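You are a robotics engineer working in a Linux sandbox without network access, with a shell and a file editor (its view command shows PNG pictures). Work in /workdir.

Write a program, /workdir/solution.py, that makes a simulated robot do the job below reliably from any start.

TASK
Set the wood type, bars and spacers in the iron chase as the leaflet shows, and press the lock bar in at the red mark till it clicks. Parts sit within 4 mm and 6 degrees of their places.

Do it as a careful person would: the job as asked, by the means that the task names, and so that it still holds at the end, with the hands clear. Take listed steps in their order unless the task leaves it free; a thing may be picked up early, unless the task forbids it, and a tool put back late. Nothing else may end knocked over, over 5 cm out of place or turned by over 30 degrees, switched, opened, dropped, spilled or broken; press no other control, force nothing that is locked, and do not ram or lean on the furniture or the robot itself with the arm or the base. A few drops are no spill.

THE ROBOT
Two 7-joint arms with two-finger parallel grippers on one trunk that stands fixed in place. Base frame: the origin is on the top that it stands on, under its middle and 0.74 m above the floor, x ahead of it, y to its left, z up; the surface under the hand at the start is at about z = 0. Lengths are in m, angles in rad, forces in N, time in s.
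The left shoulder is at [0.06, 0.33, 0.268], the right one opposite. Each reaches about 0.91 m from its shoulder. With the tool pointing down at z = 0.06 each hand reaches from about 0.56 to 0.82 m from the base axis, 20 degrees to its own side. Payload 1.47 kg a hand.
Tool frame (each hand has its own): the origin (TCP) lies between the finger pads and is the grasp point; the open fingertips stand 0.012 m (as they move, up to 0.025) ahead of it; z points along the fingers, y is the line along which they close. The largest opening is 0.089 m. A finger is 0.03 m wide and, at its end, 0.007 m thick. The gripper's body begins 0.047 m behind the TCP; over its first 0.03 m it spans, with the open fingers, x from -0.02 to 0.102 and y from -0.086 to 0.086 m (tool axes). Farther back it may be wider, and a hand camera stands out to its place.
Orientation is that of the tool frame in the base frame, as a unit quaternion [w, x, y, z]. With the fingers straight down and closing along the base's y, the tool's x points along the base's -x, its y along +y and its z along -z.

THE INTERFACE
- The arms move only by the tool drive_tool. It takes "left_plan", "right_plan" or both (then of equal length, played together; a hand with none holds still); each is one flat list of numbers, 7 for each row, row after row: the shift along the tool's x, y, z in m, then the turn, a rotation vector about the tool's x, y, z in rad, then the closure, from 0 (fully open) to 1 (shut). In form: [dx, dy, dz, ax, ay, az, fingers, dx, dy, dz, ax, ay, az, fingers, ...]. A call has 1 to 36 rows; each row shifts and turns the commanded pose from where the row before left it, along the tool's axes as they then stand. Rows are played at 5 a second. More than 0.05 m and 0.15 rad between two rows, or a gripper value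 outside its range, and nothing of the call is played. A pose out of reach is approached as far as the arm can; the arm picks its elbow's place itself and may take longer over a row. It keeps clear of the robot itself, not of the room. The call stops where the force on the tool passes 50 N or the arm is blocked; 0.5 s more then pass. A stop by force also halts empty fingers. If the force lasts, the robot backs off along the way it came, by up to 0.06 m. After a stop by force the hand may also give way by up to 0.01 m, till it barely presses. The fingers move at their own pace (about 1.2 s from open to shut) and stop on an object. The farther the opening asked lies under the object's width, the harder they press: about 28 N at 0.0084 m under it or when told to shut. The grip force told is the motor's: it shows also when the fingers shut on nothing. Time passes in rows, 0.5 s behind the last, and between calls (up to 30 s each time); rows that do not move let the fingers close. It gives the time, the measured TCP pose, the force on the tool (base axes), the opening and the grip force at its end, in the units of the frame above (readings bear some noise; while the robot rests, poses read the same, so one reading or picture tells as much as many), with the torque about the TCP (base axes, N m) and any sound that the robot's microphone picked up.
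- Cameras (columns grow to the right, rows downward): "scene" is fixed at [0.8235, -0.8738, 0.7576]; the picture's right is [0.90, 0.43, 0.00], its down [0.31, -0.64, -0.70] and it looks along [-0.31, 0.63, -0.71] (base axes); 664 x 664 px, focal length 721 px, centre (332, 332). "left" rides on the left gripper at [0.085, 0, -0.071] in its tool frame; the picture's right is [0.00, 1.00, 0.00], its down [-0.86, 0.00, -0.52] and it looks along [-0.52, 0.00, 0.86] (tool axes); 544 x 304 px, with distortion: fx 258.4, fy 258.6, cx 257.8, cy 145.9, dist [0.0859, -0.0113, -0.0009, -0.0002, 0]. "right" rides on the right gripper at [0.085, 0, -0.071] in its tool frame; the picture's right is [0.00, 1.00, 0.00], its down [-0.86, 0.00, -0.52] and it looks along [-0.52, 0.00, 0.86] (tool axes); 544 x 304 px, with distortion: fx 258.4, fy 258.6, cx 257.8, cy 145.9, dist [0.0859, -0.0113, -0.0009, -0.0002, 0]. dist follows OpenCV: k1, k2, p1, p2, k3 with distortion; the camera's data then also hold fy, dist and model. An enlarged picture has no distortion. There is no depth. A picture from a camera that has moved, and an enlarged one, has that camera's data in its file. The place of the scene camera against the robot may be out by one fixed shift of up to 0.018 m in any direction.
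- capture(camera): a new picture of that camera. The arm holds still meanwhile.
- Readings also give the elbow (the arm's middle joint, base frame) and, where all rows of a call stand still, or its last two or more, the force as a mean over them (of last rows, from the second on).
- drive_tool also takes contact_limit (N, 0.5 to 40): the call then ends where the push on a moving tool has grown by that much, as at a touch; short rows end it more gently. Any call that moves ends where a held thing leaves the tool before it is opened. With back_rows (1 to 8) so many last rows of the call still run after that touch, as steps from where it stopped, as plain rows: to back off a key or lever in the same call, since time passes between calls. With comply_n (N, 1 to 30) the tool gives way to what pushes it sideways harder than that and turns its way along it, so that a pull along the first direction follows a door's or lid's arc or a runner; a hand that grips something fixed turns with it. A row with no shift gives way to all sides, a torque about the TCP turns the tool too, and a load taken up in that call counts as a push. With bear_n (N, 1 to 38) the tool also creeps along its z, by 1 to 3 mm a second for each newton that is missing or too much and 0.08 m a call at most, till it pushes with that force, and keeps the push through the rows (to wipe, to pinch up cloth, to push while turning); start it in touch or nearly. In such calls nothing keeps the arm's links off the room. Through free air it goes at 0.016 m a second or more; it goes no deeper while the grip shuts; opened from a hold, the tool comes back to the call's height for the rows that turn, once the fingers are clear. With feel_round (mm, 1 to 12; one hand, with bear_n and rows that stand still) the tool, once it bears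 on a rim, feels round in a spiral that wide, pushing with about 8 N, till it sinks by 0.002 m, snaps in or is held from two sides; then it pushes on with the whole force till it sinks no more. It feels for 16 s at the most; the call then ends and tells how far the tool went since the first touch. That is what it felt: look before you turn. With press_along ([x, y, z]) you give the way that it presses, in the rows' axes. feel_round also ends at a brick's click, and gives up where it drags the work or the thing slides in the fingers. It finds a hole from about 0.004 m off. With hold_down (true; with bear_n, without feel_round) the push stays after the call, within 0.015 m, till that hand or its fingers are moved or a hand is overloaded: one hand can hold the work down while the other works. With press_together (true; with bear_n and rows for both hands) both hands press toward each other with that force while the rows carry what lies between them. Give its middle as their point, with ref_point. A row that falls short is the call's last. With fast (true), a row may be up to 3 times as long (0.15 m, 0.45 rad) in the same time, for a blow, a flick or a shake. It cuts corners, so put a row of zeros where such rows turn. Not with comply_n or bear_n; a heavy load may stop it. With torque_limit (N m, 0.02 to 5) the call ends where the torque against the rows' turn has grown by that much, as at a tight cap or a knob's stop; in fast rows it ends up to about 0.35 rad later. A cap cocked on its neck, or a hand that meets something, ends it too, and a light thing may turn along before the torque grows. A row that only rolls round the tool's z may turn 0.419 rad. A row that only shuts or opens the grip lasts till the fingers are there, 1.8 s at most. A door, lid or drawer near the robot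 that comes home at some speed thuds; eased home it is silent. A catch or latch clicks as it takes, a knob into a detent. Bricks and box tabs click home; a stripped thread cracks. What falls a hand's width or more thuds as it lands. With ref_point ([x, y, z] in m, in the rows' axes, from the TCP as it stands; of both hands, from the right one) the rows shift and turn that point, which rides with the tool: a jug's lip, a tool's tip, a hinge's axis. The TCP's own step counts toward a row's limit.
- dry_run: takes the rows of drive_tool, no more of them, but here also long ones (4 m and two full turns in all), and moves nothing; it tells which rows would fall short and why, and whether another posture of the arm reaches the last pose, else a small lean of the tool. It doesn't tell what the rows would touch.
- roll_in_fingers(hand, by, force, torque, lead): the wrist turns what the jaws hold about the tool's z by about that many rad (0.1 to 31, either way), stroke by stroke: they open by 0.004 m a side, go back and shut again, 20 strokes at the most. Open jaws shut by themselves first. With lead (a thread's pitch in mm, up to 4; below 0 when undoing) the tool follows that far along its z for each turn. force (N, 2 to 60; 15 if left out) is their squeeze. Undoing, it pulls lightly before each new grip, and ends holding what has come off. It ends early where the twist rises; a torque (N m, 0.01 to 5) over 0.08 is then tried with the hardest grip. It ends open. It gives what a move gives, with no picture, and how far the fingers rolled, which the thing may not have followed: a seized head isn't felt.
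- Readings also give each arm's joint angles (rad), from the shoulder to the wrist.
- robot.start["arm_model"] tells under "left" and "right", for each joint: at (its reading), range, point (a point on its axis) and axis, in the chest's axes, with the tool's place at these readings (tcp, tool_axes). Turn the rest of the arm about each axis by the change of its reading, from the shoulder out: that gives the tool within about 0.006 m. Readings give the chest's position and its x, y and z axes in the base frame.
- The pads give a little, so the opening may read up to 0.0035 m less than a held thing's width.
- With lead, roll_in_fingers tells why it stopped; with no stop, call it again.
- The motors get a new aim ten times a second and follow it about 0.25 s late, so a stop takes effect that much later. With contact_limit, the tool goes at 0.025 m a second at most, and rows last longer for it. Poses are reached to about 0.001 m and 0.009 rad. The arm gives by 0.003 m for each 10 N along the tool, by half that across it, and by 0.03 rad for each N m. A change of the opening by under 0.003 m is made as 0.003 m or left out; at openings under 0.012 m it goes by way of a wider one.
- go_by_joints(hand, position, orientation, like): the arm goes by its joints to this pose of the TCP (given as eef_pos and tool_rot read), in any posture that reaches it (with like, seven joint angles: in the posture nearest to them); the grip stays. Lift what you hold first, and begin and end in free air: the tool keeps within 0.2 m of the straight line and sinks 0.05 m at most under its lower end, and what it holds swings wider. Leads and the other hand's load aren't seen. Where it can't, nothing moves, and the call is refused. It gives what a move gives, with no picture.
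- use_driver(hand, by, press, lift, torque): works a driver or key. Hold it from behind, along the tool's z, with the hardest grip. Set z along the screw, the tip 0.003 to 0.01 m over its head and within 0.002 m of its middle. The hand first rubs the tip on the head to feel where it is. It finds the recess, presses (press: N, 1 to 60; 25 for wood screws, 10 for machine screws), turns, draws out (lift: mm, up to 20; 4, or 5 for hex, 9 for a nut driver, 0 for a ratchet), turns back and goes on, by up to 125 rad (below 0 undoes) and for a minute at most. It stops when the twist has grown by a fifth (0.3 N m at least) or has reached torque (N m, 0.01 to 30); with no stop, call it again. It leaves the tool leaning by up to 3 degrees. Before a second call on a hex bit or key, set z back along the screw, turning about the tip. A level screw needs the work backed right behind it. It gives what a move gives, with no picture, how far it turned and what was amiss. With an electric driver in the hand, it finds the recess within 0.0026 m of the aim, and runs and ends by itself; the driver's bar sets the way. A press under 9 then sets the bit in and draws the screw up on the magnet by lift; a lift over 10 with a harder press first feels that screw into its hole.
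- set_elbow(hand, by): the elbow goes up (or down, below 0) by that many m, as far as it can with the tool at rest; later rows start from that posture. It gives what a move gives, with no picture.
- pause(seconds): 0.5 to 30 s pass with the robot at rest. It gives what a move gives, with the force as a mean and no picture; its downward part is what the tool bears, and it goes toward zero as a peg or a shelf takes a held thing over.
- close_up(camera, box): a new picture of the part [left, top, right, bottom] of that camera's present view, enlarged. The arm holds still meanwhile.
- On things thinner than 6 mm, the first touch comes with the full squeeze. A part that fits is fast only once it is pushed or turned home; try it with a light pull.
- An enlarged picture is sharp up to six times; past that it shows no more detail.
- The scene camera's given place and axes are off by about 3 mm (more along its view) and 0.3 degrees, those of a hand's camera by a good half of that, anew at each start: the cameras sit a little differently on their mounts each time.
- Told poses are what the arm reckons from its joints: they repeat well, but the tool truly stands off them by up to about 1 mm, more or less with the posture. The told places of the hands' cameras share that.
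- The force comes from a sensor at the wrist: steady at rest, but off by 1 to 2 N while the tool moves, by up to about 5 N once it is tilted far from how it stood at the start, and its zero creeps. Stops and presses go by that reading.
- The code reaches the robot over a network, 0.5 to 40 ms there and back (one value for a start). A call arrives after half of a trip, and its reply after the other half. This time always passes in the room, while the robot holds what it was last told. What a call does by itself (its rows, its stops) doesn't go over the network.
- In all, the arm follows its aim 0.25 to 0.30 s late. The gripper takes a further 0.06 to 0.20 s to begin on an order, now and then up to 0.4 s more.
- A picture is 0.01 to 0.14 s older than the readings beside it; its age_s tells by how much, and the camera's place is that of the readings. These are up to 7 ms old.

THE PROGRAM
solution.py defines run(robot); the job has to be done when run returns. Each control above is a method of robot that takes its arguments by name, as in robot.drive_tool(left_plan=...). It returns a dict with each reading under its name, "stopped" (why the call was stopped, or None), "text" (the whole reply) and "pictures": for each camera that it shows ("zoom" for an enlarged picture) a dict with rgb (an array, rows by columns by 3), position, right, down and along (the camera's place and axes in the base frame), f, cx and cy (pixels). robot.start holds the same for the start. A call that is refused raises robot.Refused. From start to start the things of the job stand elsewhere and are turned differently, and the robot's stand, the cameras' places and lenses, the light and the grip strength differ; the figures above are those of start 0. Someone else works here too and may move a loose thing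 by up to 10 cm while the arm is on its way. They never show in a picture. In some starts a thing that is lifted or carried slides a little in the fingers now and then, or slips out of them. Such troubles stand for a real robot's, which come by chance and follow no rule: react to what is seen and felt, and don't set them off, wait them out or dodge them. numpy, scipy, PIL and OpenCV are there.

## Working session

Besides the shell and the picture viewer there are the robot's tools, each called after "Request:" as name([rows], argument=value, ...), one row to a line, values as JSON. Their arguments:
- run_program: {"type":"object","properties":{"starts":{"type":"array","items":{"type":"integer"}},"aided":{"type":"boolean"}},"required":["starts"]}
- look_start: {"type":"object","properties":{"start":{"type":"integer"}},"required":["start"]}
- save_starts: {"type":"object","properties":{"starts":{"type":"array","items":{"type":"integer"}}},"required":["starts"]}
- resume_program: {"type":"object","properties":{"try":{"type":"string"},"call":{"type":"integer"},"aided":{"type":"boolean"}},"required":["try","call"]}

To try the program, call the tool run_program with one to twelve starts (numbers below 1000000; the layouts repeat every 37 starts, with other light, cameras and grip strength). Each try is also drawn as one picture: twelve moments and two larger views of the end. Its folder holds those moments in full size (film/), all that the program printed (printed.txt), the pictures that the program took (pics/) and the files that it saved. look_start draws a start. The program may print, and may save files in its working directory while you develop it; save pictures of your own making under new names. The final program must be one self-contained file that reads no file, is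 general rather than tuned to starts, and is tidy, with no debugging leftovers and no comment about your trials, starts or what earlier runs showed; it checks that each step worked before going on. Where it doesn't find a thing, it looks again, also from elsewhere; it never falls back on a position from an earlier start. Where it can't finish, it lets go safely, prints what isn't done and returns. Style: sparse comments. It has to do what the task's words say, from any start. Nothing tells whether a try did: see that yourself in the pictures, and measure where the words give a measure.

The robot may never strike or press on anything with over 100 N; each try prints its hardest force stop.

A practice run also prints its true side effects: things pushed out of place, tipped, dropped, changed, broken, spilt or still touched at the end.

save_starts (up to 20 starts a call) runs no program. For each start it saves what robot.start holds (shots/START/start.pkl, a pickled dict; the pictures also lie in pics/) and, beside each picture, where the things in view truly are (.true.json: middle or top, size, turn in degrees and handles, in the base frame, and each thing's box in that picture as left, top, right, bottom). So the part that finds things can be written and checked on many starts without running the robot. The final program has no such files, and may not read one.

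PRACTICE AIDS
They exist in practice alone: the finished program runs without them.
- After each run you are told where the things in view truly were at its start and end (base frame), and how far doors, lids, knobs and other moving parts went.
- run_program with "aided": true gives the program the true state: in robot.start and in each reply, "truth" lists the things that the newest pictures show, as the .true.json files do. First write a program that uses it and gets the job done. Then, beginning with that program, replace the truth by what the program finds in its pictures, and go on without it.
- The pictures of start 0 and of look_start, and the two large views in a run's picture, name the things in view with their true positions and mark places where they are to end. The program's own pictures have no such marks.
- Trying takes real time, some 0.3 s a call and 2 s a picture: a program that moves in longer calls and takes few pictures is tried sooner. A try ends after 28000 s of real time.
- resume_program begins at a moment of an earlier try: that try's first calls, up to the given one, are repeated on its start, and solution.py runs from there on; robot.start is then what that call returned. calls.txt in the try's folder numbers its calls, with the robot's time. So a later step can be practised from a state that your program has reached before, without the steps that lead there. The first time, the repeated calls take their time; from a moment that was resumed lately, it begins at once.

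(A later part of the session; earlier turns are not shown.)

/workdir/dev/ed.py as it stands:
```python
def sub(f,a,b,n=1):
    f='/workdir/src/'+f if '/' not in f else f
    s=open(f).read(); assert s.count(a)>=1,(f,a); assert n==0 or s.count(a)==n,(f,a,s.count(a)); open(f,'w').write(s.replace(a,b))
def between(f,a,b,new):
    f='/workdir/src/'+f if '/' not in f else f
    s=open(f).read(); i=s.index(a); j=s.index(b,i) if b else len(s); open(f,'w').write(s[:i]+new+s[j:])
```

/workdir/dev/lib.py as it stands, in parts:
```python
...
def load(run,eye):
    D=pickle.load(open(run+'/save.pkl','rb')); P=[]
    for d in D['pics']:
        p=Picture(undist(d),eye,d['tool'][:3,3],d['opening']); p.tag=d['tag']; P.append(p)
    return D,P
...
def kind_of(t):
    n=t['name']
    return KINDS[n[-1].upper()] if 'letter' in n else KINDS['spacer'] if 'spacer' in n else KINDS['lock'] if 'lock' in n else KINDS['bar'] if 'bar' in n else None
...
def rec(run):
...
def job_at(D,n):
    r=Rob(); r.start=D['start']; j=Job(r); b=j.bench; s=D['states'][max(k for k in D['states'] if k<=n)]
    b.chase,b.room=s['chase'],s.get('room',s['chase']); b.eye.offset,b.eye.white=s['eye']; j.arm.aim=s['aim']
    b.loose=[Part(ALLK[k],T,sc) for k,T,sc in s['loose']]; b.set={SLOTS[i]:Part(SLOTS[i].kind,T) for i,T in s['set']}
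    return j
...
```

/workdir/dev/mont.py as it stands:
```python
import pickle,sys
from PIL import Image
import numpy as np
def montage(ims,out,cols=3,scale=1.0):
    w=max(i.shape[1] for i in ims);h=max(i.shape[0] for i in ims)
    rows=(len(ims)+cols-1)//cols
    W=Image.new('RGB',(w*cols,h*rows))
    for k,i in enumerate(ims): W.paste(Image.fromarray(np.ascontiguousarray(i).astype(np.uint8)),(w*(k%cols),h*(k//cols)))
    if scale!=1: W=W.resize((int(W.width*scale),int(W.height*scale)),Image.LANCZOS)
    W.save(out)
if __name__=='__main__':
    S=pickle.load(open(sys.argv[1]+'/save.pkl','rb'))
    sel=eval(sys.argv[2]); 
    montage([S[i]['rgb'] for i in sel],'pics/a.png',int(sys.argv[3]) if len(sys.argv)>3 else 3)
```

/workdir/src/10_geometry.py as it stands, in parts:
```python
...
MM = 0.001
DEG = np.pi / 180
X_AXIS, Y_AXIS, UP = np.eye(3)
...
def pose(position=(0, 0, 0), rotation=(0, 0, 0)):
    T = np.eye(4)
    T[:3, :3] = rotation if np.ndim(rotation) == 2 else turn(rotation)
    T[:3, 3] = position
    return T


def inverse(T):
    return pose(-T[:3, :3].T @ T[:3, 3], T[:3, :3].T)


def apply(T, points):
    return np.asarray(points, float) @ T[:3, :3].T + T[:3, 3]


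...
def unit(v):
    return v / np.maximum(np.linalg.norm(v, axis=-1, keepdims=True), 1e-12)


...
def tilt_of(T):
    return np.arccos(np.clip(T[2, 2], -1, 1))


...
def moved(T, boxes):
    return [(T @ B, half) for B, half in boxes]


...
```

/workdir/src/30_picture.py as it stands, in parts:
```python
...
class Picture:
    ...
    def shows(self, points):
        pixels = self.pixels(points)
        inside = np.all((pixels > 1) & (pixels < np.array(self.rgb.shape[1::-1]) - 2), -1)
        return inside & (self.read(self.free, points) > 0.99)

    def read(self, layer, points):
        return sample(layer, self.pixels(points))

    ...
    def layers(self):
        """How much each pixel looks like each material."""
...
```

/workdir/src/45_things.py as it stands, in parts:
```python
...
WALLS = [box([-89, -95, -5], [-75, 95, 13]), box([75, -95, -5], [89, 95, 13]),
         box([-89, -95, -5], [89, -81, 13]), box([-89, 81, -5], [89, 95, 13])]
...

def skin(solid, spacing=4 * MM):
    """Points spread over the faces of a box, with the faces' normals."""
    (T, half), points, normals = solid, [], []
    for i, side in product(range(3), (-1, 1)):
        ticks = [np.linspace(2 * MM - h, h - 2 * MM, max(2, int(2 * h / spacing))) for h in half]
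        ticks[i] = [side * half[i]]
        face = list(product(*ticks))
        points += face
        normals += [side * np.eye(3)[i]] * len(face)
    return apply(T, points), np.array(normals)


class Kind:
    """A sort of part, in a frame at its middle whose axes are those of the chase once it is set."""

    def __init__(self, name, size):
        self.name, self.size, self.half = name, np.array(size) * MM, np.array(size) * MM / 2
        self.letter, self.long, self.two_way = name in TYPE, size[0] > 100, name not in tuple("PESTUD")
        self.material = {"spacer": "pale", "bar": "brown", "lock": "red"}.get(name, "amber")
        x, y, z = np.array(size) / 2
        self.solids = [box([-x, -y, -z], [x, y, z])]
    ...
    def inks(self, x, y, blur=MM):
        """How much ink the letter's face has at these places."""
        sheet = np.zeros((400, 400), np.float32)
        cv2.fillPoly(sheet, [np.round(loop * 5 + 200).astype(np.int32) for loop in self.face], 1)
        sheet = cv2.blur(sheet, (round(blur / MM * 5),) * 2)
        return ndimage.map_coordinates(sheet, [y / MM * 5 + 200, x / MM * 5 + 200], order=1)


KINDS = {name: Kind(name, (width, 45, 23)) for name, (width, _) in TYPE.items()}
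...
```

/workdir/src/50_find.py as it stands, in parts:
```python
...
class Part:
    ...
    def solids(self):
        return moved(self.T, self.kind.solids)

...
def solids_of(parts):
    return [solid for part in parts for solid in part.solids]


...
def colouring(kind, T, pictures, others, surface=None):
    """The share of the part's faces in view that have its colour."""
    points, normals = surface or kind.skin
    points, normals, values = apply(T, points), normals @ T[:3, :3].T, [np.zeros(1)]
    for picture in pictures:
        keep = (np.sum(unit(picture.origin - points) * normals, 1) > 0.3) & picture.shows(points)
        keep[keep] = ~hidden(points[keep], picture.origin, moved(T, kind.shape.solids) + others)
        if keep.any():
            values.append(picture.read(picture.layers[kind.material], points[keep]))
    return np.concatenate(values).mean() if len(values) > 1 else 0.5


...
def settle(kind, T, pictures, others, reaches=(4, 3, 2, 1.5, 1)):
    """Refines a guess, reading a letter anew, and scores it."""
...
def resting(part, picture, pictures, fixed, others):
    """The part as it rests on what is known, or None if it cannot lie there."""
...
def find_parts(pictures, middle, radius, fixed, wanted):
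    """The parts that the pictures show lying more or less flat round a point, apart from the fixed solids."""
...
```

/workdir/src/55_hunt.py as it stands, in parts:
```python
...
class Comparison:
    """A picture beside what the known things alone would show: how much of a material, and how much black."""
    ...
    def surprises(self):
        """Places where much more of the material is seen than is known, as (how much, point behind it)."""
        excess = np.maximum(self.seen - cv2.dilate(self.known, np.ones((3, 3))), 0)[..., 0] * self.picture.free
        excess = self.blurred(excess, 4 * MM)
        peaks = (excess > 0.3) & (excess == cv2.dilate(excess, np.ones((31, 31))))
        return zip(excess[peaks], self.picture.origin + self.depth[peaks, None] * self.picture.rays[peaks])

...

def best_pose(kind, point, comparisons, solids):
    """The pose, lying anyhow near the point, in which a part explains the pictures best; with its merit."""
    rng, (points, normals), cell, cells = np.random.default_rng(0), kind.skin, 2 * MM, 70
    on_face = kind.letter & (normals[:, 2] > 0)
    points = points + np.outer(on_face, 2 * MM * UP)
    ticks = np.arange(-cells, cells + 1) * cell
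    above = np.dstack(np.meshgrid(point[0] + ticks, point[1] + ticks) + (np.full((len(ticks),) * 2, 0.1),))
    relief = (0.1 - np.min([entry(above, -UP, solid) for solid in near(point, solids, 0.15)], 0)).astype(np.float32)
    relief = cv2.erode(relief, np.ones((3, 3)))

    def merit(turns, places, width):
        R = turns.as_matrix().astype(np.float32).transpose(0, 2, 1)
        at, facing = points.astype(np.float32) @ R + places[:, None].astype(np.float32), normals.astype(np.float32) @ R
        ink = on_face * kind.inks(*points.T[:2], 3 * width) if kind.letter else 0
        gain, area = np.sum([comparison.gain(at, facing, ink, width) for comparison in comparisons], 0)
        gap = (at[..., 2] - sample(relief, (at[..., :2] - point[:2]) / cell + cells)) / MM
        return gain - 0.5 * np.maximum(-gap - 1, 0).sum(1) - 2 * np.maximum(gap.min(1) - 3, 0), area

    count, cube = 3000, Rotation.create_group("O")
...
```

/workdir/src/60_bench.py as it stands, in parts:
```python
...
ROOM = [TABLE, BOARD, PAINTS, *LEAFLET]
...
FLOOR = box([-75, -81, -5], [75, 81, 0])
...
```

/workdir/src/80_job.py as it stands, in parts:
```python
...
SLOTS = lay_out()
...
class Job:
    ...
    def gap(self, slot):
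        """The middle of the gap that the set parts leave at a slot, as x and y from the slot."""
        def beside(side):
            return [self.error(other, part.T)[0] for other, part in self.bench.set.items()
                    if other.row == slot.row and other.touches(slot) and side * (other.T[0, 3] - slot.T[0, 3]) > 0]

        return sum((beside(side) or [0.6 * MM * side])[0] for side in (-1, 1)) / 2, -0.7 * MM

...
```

View /workdir/dev/o.png

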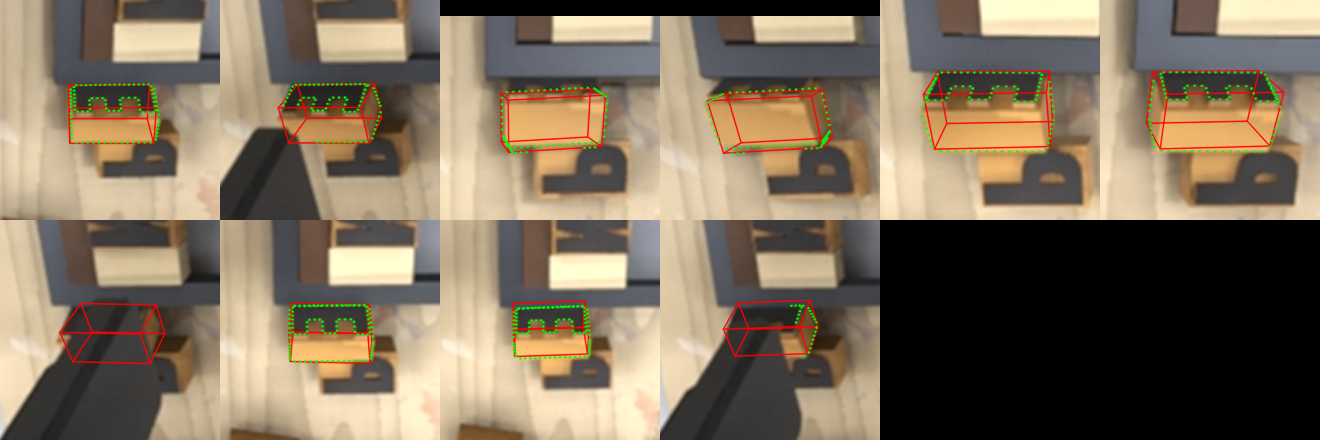

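```bash
cd /workdir/dev; python3 k2.py 017_start18 535 570 " i" | cut -c1-150; cp o.png o1.png; python3 k2.py 017_start14 508 560 " u" | cut -c1-150; cp o.png o2.png;  python3 k2.py 017_start19 434 470 " i" | cut -c1-150; cp o.png o3.png; python3 -c "
import cv2,numpy as np
I=[cv2.imread('o%d.png'%i) for i in (1,2,3)]
cv2.imwrite('o.png',np.vstack([i[:220] for i in I]))"; grep -n "CHAOS drop" ../runs/017_start{5,15}/log.txt
```

```text
truth [-172.29   32.09    1.68] -65.0 90
look 538 [-125.78    9.89    0.12] [True, True] stencil []
  t 0.4 [('1.00', array([-174.,   25.,   -5.])), ('1.00', array([-175.,   26.,   -5.])), ('0.36', array([-83., -66.,  13.])), ('0.33', array([-167.,  
  t 1.0 gain 114 area 124 I d=[-2.7   0.17 -0.16] tilt 94 sc 0.47 -> I d=[-1.86  0.13  1.09] tilt 105 sc 0.58
look 554 [-170.   15.    0.] [True, True] stencil []
  t 0.4 [('1.00', array([-173.,   25.,   -5.])), ('1.00', array([-173.,   25.,   -5.]))]
  t 1.0 gain 113 area 122 I d=[-2.45  0.19  0.09] tilt 97 sc 0.46 -> I d=[-1.81  0.2   0.45] tilt 111 sc 0.60
look 562 [-0.13 -0.12  0.13] [True, True] stencil []
  t 0.4 [('1.00', array([-179.,   23.,   -5.])), ('0.99', array([-183.,   39.,   -5.])), ('0.81', array([-82., -70.,  13.])), ('0.47', array([ 84., -6
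  t 1.0 gain 86 area 99 I d=[-1.95  0.43  3.26] tilt 67 sc 0.51 -> I d=[-2.46  0.09  2.42] tilt 68 sc 0.55
look 566 [-0.13 -0.12 30.13] [True, True] stencil []
  t 0.4 [('1.00', array([-179.,   31.,   -5.])), ('0.99', array([-179.,   25.,   -5.])), ('0.87', array([-81., -70.,  13.])), ('0.55', array([-82., -7
  t 1.0 gain 97 area 109 I d=[-2.03  0.35  2.36] tilt 73 sc 0.49 -> I d=[-2.22  0.26  2.01] tilt 79 sc 0.56
look 570 [-172.24   32.64    2.  ] [True, True] stencil []
  t 0.4 [('1.00', array([-168.,   25.,   -5.])), ('1.00', array([-168.,   29.,   -5.])), ('0.81', array([-80., -73.,  13.])), ('0.73', array([-81., -7
  t 1.0 gain 118 area 125 I d=[ 1.37  0.68 -0.05] tilt 94 sc 0.63 -> I d=[0.48 0.28 2.05] tilt 99 sc 0.72
truth [-39.97 -32.77  34.98] -63.0 0
look 512 [ 14.51 -34.41   0.08] [True, True] stencil []
  t 0.4 [('0.97', array([-82., -69.,  13.])), ('0.89', array([ 83., -69.,  13.])), ('0.71', array([-39., -47.,   0.])), ('0.61', array([-83., -71.,  1
  t 1.5 gain 76 area 148 U d=[-0.54  0.89  1.88] tilt 8 sc 0.37 -> U d=[ 0.11 -0.33  0.83] tilt 5 sc 0.72
look 521 [-38.73 -19.71  11.58] [True, True] stencil ['U d=[-0.77  2.06  0.97] tilt 8 sc 0.70']
  t 0.4 [('0.99', array([154.,  17.,  -5.])), ('0.98', array([154.,  15.,  -5.])), ('0.94', array([-82., -69.,  13.])), ('0.82', array([ 83., -70.,  1
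  t 1.5 gain 76 area 150 U d=[-0.28  0.89  1.17] tilt 5 sc 0.45 -> U d=[-1.23  0.8   1.34] tilt 4 sc 0.74
look 530 [170.  15.   0.] [True, True] stencil []
  t 0.4 [('0.91', array([-73., -50.,   0.])), ('0.85', array([ 81., -70.,  13.])), ('0.62', array([182., 186.,  10.])), ('0.61', array([ 83., -72.,  1
  t 1.5 gain 36 area 76 U d=[-4.74  2.95  2.37] tilt 14 sc 0.26 -> U d=[-3.79  1.34  1.53] tilt 15 sc 0.31
look 542 [0.23 0.04 0.08] [True, True] stencil ['U d=[-2.54 -3.27 -3.44] tilt 5 sc 0.57']
  t 0.4 [('0.88', array([-82., -69.,  13.])), ('0.85', array([-47., -49.,   0.])), ('0.84', array([106., 200.,  28.])), ('0.67', array([-39.,   2.,   
  t 1.4 gain 92 area 153 U d=[-0.79  0.17 -0.73] tilt 2 sc 0.66 -> U d=[-0.21  0.16 -0.8 ] tilt 3 sc 0.68
look 546 [-8.36 -5.48 19.42] [True, True] stencil ['U d=[0.02 0.26 1.16] tilt 3 sc 0.72']
  t 0.4 [('0.93', array([-39.,  -7.,   0.])), ('0.92', array([-83., -69.,  13.])), ('0.85', array([ 84., -70.,  13.])), ('0.76', array([-39., -17.,   
  t 1.4 gain 88 area 153 U d=[-0.14  1.12  1.45] tilt 3 sc 0.58 -> U d=[-0.29  0.69  1.04] tilt 3 sc 0.68
look 550 [ 0.23  0.04 30.08] [True, True] stencil ['U d=[-0.07 -0.17 -0.4 ] tilt 3 sc 0.69']
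  t 0.4 [('0.89', array([-82., -70.,  13.])), ('0.83', array([-45., -49.,   0.])), ('0.71', array([-82., -70.,  13.])), ('0.69', array([104., 199.,  2
  t 1.5 gain 84 area 153 U d=[0.17 1.5  1.84] tilt 10 sc 0.53 -> U d=[ 0.07  0.2  -0.34] tilt 4 sc 0.69
look 554 [ 6.13 23.07 46.14] [True, True] stencil ['I d=[ 6.75 -2.38  2.46] tilt 3 sc 0.60']
  t 0.3 [('0.97', array([-150.,  107.,   -5.])), ('0.95', array([-57., -53.,   0.])), ('0.85', array([-41.,  -4.,   0.])), ('0.78', array([-40., -11.,
  t 1.4 gain 105 area 161 U d=[-1.33 -0.87 -0.97] tilt 1 sc 0.57 -> U d=[-1.21 -0.41 -0.38] tilt 1 sc 0.61
look 558 [-33.22 -35.15  37.44] [True, True] stencil ['U d=[-0.09 -0.51  0.3 ] tilt 2 sc 0.75']
  t 0.4 [('0.90', array([-82., -71.,  13.])), ('0.84', array([135., 187.,  11.])), ('0.83', array([-40., -45.,   0.])), ('0.83', array([-83., -70.,  1
  t 1.5 gain 75 area 152 U d=[-0.71  0.21 -0.29] tilt 5 sc 0.48 -> U d=[-0.08 -0.5   0.22] tilt 2 sc 0.75
truth [-143.68  -39.92    1.78] 115.0 90
look 439 [-25.52 -33.85   0.14] [True, True] stencil []
  t 0.4 [('1.00', array([-153.,  -28.,   -5.])), ('0.99', array([-153.,  -36.,   -5.])), ('0.90', array([ 86., -70.,  13.])), ('0.90', array([-82., -7
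  t 1.1 gain 105 area 124 I d=[-3.05 -0.15  1.26] tilt 76 sc 0.52 -> I d=[-3.35 -0.22  0.89] tilt 82 sc 0.58
look 455 [-170.   15.    0.] [True, True] stencil []
  t 0.3 [('1.00', array([-146.,  -29.,   -5.])), ('1.00', array([-145.,  -49.,   -5.])), ('0.48', array([-216.,  -80.,    5.]))]
  t 1.0 gain 110 area 119 I d=[-2.51 -0.22  0.06] tilt 97 sc 0.56 -> I d=[-2.76 -0.33  1.58] tilt 98 sc 0.69
look 463 [-0.01 -0.03  0.15] [False, True] stencil []
  t 0.4 [('1.00', array([-154.,  -30.,   -5.])), ('0.94', array([-154.,  -28.,   -5.])), ('0.93', array([-149.,   84.,   -5.])), ('0.88', array([116.,
  t 0.9 gain 71 area 85 I d=[-2.94 -0.44  1.64] tilt 74 sc 0.57 -> I d=[-2.74 -0.52  1.66] tilt 76 sc 0.57
look 467 [-143.93  -39.96    2.  ] [True, True] stencil []
  t 0.4 [('1.00', array([-141.,  -47.,   -5.])), ('1.00', array([-141.,  -46.,   -5.])), ('1.00', array([-143.,  -29.,   -5.])), ('1.00', array([-141.
  t 0.9 gain 118 area 125 I d=[0.58 0.33 0.11] tilt 92 sc 0.61 -> I d=[-0.24  0.25  1.66] tilt 100 sc 0.70
../runs/017_start5/log.txt:68:   CHAOS drop bar row 3 at [-191.9  -31.3   63. ]
../runs/017_start5/log.txt:86:   CHAOS drop O row 21 at [-54.3 -32.7  62.9]
../runs/017_start5/log.txt:161:   CHAOS drop N row 10 at [-32.   28.2  65.4]
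../runs/017_start15/log.txt:51:   CHAOS drop N row 0 at [   7.2 -152.    64.5]
../runs/017_start15/log.txt:139:   CHAOS drop O row 7 at [-53.5 -34.5  65.6]
```

View /workdir/dev/o.png

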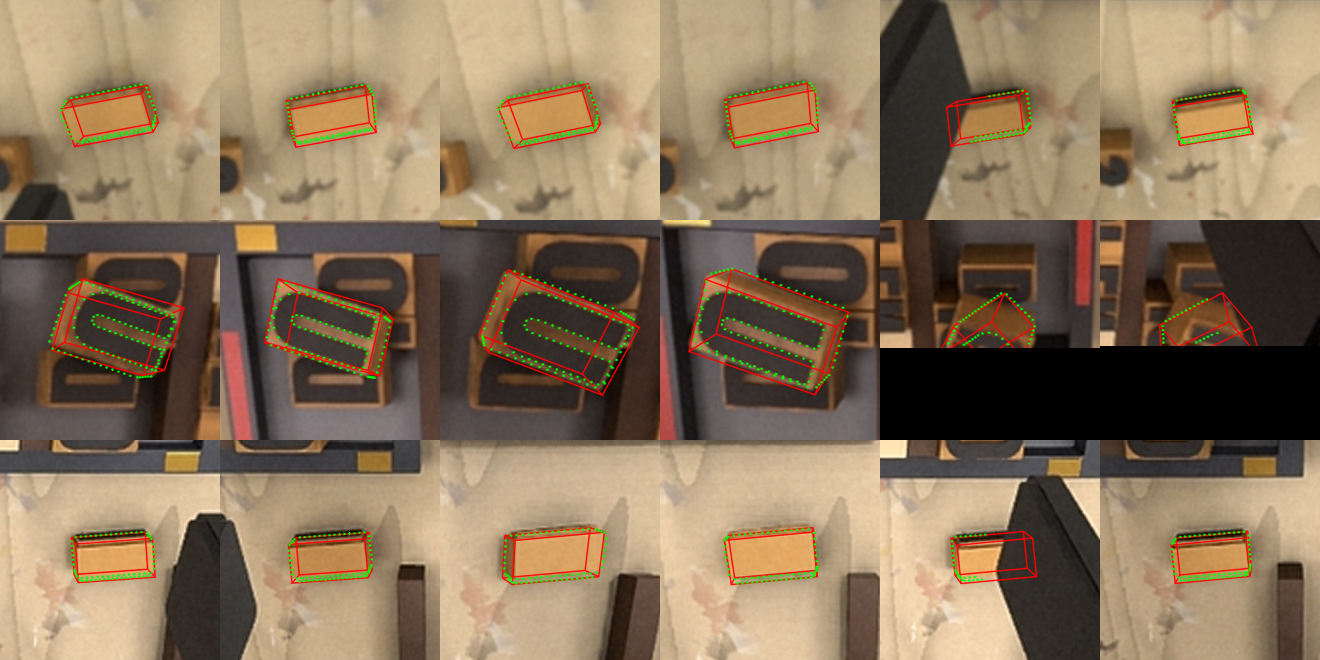

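```bash
cd /workdir/dev; python3 - <<'E'
from ed import *
between('45_things.py','def skin','class Kind','''def skin(solid, spacing=4 * MM):
    """Points spread over the faces of a box, with the faces' normals and the area that each stands for."""
    (T, half), rows = solid, []
    counts = np.round(2 * half / spacing)
    for i, side in product(range(3), (-1, 1)):
        ticks = [h * (2 * np.arange(n) + 1 - n) / n for h, n in zip(half, counts)]
        ticks[i] = [side * half[i]]
        area = np.delete(2 * half / counts, i).prod()
        rows += [(apply(T, point), side * np.eye(3)[i], area) for point in product(*ticks)]
    return [np.array(x) for x in zip(*rows)]


''')
sub('50_find.py','points, normals = surface or kind.skin','points, normals = surface or kind.skin[:2]')
sub('55_hunt.py','''    rng, (points, normals), cell, cells = np.random.default_rng(0), kind.skin, 2 * MM, 70
    on_face = kind.letter & (normals[:, 2] > 0)
    points = points + np.outer(on_face, 2 * MM * UP)
''','''    rng, (points, normals, on_face), cell, cells = np.random.default_rng(0), surface_of(kind), 2 * MM, 70
''')
sub('55_hunt.py','def best_pose','''def surface_of(kind):
    """Points on a part, with normals as long as the share of its surface that each stands for; which are on a face."""
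    points, normals, areas = kind.skin
    on_face = np.zeros(len(points), bool)
    if kind.letter:
        fine = skin(kind.solids[0], 2.3 * MM)
        coarse = skin(kind.solids[0]) if FULL else kind.skin
        points, normals, areas = (np.r_[a[coarse[1][:, 2] < 1], b[fine[1][:, 2] == 1]] for a, b in zip(coarse, fine))
        on_face = normals[:, 2] == 1
        points[:, 2] -= on_face * 3 * MM * (1 - kind.inks(*points.T[:2]))
    return points, normals * areas[:, None] / (4 * MM) ** 2, on_face


def best_pose''')
E
cat > k3.py <<'E'
from lib import *
import lib,multiprocessing as mp,os
cases=[('017_start13',185,222,' e'),('017_start18',535,570,' i'),('017_start14',508,560,' u'),('017_start19',434,490,' i')]
if not os.path.exists('k3.pkl'):
  out=[]
  for run,a,b,name in cases:
    R,P,S,D=rec(run)
    tr=[t for i,(n,k,r) in R.items() if a-4<=i<=b for t in r.get('truth') or [] if t['name'].endswith(name)][-1]
    C=S[min(S)]['room']; c=np.array(tr['centre'])
    for L in D['looks']:
        if not a<=L['n']<=b: continue
        pics=[P[i] for i in sorted(P) if i<=L['n']][-L['count']:] if L['count'] else []
        if not any(p.shows(c[None])[0] for p in pics): continue
        fixed=moved(L['room'],ROOM)+moved(L['chase'],[FLOOR,*WALLS]); parts=[Part(SLOTS[i].kind,T) for i,T in L['set']]
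        target=L['target']; middle=np.r_[target[:2],max(L['chase'][2,3]+15*MM,target[2]+8*MM)]
        found=find_parts(pics,middle,L['distance'],fixed+solids_of(parts),lambda x:apply(inverse(C),x)[...,1]<0.2)
        parts+=[p for p in found if np.linalg.norm(p.place-c)>0.02 and p.score>0.6]
        for p in pics: p.__dict__.pop('layers',0); p.__dict__.pop('values',0)
        out.append((run,L['n'],tr,C,pics,fixed,[(p.kind.name,p.T) for p in parts]))
  pickle.dump(out,open('k3.pkl','wb'))
out=pickle.load(open('k3.pkl','rb'))
def go(k):
    run,n,tr,C,pics,fixed,parts=out[k]; parts=[Part(KINDS[a],T) for a,T in parts]; kind=kind_of(tr); c=np.array(tr['centre'])
    def txt(p): return '%s d=%s tilt %3.0f az %4.0f sc %.2f'%(p.kind.name,np.round(C[:3,:3].T@(p.place-c)*1e3),tilt_of(p.T)/DEG,np.arctan2(p.T[1,2],p.T[0,2])/DEG,p.score)
    cs=[Comparison(p,kind.material,fixed[:-5],fixed[-5:],parts) for p in pics]
    mine=[p for s,p in sorted([s for x in cs for s in x.surprises()],key=lambda s:-s[0]) if np.linalg.norm(p-c)<0.05]
    s='%s %d t%d '%(run[4:],n,tr['tilt'])
    for lib.FULL in (0,1):
        sc,ar,T=best_pose(kind,mine[0],cs,fixed+solids_of(parts)); q=settle(kind,T,pics,fixed+solids_of(parts),(2,1.5,1))
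        s+='| %3.0f/%3.0f t%3.0f %s'%(sc,ar,tilt_of(T)/DEG,txt(q))
    return s
with mp.Pool(2) as p: print('\n'.join(p.map(go,range(len(out)))))
E
time python3 k3.py
```

```text
start13 187 t61 | 113/151 t 75 E d=[ 0. -0.  1.] tilt  64 az  -41 sc 0.68| 121/164 t 73 E d=[ 0. -0.  1.] tilt  64 az  -41 sc 0.68
start13 203 t61 | 117/142 t 71 E d=[1. 0. 0.] tilt  61 az  -44 sc 0.69| 127/166 t 66 E d=[1. 0. 0.] tilt  61 az  -44 sc 0.68
start13 207 t61 | 107/162 t 65 E d=[0. 0. 0.] tilt  61 az  -44 sc 0.72| 119/178 t 64 E d=[0. 0. 0.] tilt  61 az  -44 sc 0.73
start13 216 t61 |  34/ 84 t 74 E d=[-0.  1. -0.] tilt  63 az  -45 sc 0.65|  36/ 89 t 74 E d=[-0.  1.  0.] tilt  63 az  -45 sc 0.65
start13 220 t61 |  39/100 t 79 E d=[-1.  0. -1.] tilt  63 az  -42 sc 0.64|  44/109 t 75 E d=[-1.  0. -1.] tilt  63 az  -42 sc 0.64
start18 538 t90 | 120/134 t100 I d=[-2.  0.  2.] tilt 106 az  147 sc 0.58| 120/139 t 83 I d=[-2.  0.  1.] tilt 102 az  145 sc 0.57
start18 554 t90 | 118/130 t100 I d=[-2.  0.  0.] tilt 112 az  146 sc 0.60| 119/134 t 84 I d=[-1.  0.  2.] tilt  75 az  145 sc 0.42
start18 562 t90 |  90/105 t 68 I d=[-2.  0.  2.] tilt  69 az  145 sc 0.55|  91/107 t 53 I d=[ 1. -0.  4.] tilt  51 az  146 sc 0.47
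start18 566 t90 | 101/121 t 96 I d=[-1.  0.  3.] tilt 101 az  147 sc 0.66| 102/117 t121 I d=[0. 0. 2.] tilt 110 az  -34 sc 0.66
start18 570 t90 | 126/134 t 99 I d=[0. 0. 2.] tilt  99 az  -34 sc 0.72| 125/142 t 80 I d=[0. 0. 2.] tilt  95 az  -34 sc 0.69
start14 512 t0 |  83/163 t  4 U d=[ 0. -1.  1.] tilt   5 az   97 sc 0.73|  86/166 t  4 U d=[ 0. -1.  1.] tilt   5 az  100 sc 0.73
start14 521 t0 |  84/167 t  3 U d=[-1.  1.  1.] tilt   4 az  -90 sc 0.73|  88/172 t  4 U d=[-1.  1.  1.] tilt   4 az  -88 sc 0.73
start14 530 t0 |  48/ 99 t 22 U d=[-0.  0.  1.] tilt  14 az   69 sc 0.40|  64/114 t  9 U d=[0. 1. 2.] tilt   3 az -155 sc 0.61
start14 542 t0 |  97/173 t  4 U d=[-0.  0. -1.] tilt   3 az  158 sc 0.68| 104/181 t  5 U d=[-0.  0. -1.] tilt   3 az  158 sc 0.68
start14 546 t0 |  90/169 t  2 U d=[0. 0. 1.] tilt   3 az  144 sc 0.72|  98/176 t  4 U d=[0. 0. 1.] tilt   3 az  145 sc 0.72
start14 550 t0 |  83/172 t  4 U d=[-0. -0. -0.] tilt   3 az  152 sc 0.70|  90/179 t  5 U d=[-0. -0. -0.] tilt   3 az  152 sc 0.69
start14 554 t0 | 114/180 t  3 U d=[-0. -1.  1.] tilt   3 az   42 sc 0.63| 121/190 t  2 U d=[-0. -1.  0.] tilt   2 az   49 sc 0.63
start14 558 t0 |  83/169 t  2 U d=[-0. -1.  0.] tilt   2 az  103 sc 0.75|  87/174 t  2 U d=[-0. -1.  0.] tilt   2 az  104 sc 0.75
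start19 439 t90 | 109/132 t 79 I d=[-3. -0.  1.] tilt  85 az  139 sc 0.55| 108/132 t120 I d=[-0.  0.  1.] tilt 109 az  -40 sc 0.58
start19 455 t90 | 115/126 t 98 I d=[-3. -0.  1.] tilt 101 az  141 sc 0.62| 117/130 t 94 I d=[ 0. -0.  2.] tilt  82 az  -39 sc 0.87
start19 463 t90 |  73/ 89 t 75 I d=[-2. -1.  2.] tilt  80 az  140 sc 0.58|  75/ 89 t 57 I d=[-2. -0.  2.] tilt  48 az  141 sc 0.47
start19 467 t90 | 126/134 t 98 I d=[-0.  0.  2.] tilt 100 az  -42 sc 0.70| 126/143 t 81 I d=[-0.  0.  1.] tilt  97 az  -40 sc 0.69
start19 482 t90 | 114/133 t 93 I d=[-3. -0.  1.] tilt  89 az  140 sc 0.72| 111/141 t 79 I d=[-2. -0.  1.] tilt  87 az  140 sc 0.71
start19 486 t90 | 115/128 t 97 I d=[-3. -0.  2.] tilt  96 az  140 sc 0.55| 117/135 t 86 I d=[-2. -0.  1.] tilt 104 az  143 sc 0.56
real	1m48.460s
user	2m39.921s
sys	0m3.411s
```

```bash
cd /workdir/dev; python3 - <<'E'
from ed import *
sub('55_hunt.py','''        return gain - 0.5 * np.maximum(-gap - 1, 0).sum(1) - 2 * np.maximum(gap.min(1) - 3, 0), area
''','''        sunk, afloat, lying = np.maximum(-gap - 1, 0).sum(1), np.maximum(gap.min(1) - 3, 0), np.exp(-gap ** 2) @ weights
        return gain - 0.5 * sunk - 2 * afloat + 0.2 * lying, area
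''')
sub('55_hunt.py','''    ticks = np.arange(-cells''','''    weights, ticks = np.linalg.norm(normals, axis=1), np.arange(-cells''')
s=open('k3.py').read()
s=s.replace("q=settle(kind,T,pics,fixed+solids_of(parts),(2,1.5,1))","fx=fixed+solids_of(parts); Q=[settle(kind,T@f,pics,fx,(2,1.5,1)) for f in (np.eye(4),pose([0,0,-3*MM],np.pi*Y_AXIS))]; Q=[resting(q,pics[0],pics,fx,[]) or q for q in Q]; q=max(Q,key=lambda q:q.score)")
s=s.replace("txt(q))\n","txt(q))+' (%.2f %.2f)'%(Q[0].score,Q[1].score)\n").replace("range(len(out))","[k for k in range(len(out)) if out[k][1] not in (203,216,521,542,546,550,558)]")
open('k3.py','w').write(s)
E
time python3 k3.py
```

```text
start13 187 t61 | 113/151 t 75 E d=[ 0. -0.  1.] tilt  64 az  -41 sc 0.68 (0.68 0.40)| 121/164 t 72 E d=[ 0. -0.  1.] tilt  64 az  -41 sc 0.68 (0.68 0.40)
start13 207 t61 | 107/161 t 66 E d=[0. 0. 0.] tilt  61 az  -44 sc 0.72 (0.72 0.53)| 119/178 t 63 E d=[0. 0. 0.] tilt  62 az  -44 sc 0.73 (0.73 0.52)
start13 220 t61 |  39/101 t 80 E d=[-0. -0.  0.] tilt  64 az  -39 sc 0.66 (0.66 0.34)|  44/109 t 76 E d=[-1.  0. -1.] tilt  63 az  -42 sc 0.64 (0.64 0.38)
start18 538 t90 | 131/130 t 92 I d=[-2.  0.  1.] tilt 105 az  146 sc 0.58 (0.58 0.53)| 132/143 t 88 O d=[ 0.  1. -1.] tilt  94 az  -34 sc 0.53 (0.45 0.53)
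start18 554 t90 | 128/125 t 93 I d=[0. 1. 0.] tilt  90 az  -34 sc 0.66 (0.58 0.66)| 131/137 t 88 I d=[0. 1. 0.] tilt  90 az  -34 sc 0.66 (0.58 0.66)
start18 562 t90 | 100/113 t 92 I d=[-0.  1.  0.] tilt  90 az  -33 sc 0.78 (0.53 0.78)|  95/107 t 54 I d=[1. 0. 2.] tilt 139 az  -32 sc 0.76 (0.54 0.76)
start18 566 t90 | 113/122 t 91 I d=[0. 1. 0.] tilt  90 az  -34 sc 0.79 (0.57 0.79)| 105/114 t 56 I d=[1. 0. 2.] tilt 141 az  -35 sc 0.80 (0.54 0.80)
start18 570 t90 | 137/133 t 92 I d=[1. 0. 0.] tilt  90 az  -34 sc 0.62 (0.62 0.41)| 136/147 t 89 I d=[1. 0. 0.] tilt  90 az  -34 sc 0.62 (0.62 0.50)
start14 512 t0 |  87/162 t  3 U d=[-1. -0. -0.] tilt   0 az  115 sc 0.66 (0.66 0.21)|  90/165 t  3 U d=[-1. -0. -0.] tilt   0 az  113 sc 0.66 (0.66 0.22)
start14 530 t0 |  41/110 t162 U d=[1. 1. 2.] tilt   9 az  123 sc 0.42 (0.41 0.42)|  39/109 t112 U d=[-0.  1. -1.] tilt 114 az  149 sc 0.54 (0.54 0.14)
start14 554 t0 | 115/181 t  4 U d=[-1. -1.  0.] tilt   2 az   49 sc 0.62 (0.62 0.55)| 122/191 t  3 U d=[-0. -1.  0.] tilt   2 az   48 sc 0.63 (0.63 0.55)
start19 439 t90 | 120/137 t 91 I d=[-0.  0.  0.] tilt  90 az  -40 sc 0.89 (0.59 0.89)| 115/151 t 87 I d=[-0.  0.  0.] tilt  90 az  -40 sc 0.89 (0.59 0.89)
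start19 455 t90 | 125/121 t 93 I d=[-0. -1.  0.] tilt  90 az  -40 sc 0.69 (0.59 0.69)| 130/133 t 91 I d=[-0. -1.  0.] tilt  90 az  -40 sc 0.69 (0.69 0.59)
start19 463 t90 |  83/ 94 t 90 I d=[-0. -0.  0.] tilt  90 az  -39 sc 0.89 (0.64 0.89)|  78/ 88 t 54 I d=[-0. -0.  1.] tilt 139 az  -41 sc 0.82 (0.55 0.82)
start19 467 t90 | 137/133 t 92 I d=[0. 0. 0.] tilt  90 az  -40 sc 0.62 (0.62 0.43)| 138/147 t 89 I d=[0. 0. 0.] tilt  90 az  -40 sc 0.63 (0.63 0.46)
start19 482 t90 | 125/133 t 92 I d=[0. 0. 0.] tilt  90 az  -40 sc 0.91 (0.71 0.91)| 121/145 t 85 I d=[0. 0. 0.] tilt  90 az  -40 sc 0.91 (0.71 0.91)
start19 486 t90 | 126/124 t 92 I d=[-0. -0.  0.] tilt  90 az  -40 sc 0.80 (0.61 0.80)| 130/138 t 90 I d=[-0. -0.  0.] tilt  90 az  -40 sc 0.80 (0.58 0.80)
real	0m37.887s
user	1m10.145s
sys	0m1.958s
```

```bash
cd /workdir/dev; cat > k4.py <<'E'
from lib import *
out=pickle.load(open('k3.pkl','rb'))
for run,n,tr,C,pics,fixed,parts in out:
    if n in (570,467,207):
        c=np.array(tr['centre']); d=np.mean([p.origin for p in pics],0)-c; print(n,np.arctan2(d[1],d[0])/DEG,np.arccos(unit(d)[2])/DEG)
R,P,S,D=rec('017_start9'); j=job_at(D,762); C=j.bench.chase
p=P[[i for i in sorted(P) if i<=762][-1]]
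x,y=np.meshgrid(np.arange(-95,95,0.5),np.arange(-100,-40,0.5)); a=p.read(p.layers['amber'],apply(C,np.dstack([x,y,x*0+13])*MM))
l,n=ndimage.label(a>0.5)
for s in ndimage.find_objects(l):
    if x[s].size>200: print(x[s].min(),x[s].max(),y[s].min(),y[s].max())
E
python3 k4.py
```

```text
207 -41.95558711241367 8.111939849173742
570 146.68273754269907 24.476110620052857
467 141.0226903511211 24.870322660885098
-88.5 -76.5 -79.5 -61.5
78.0 86.5 -79.0 -64.0
```

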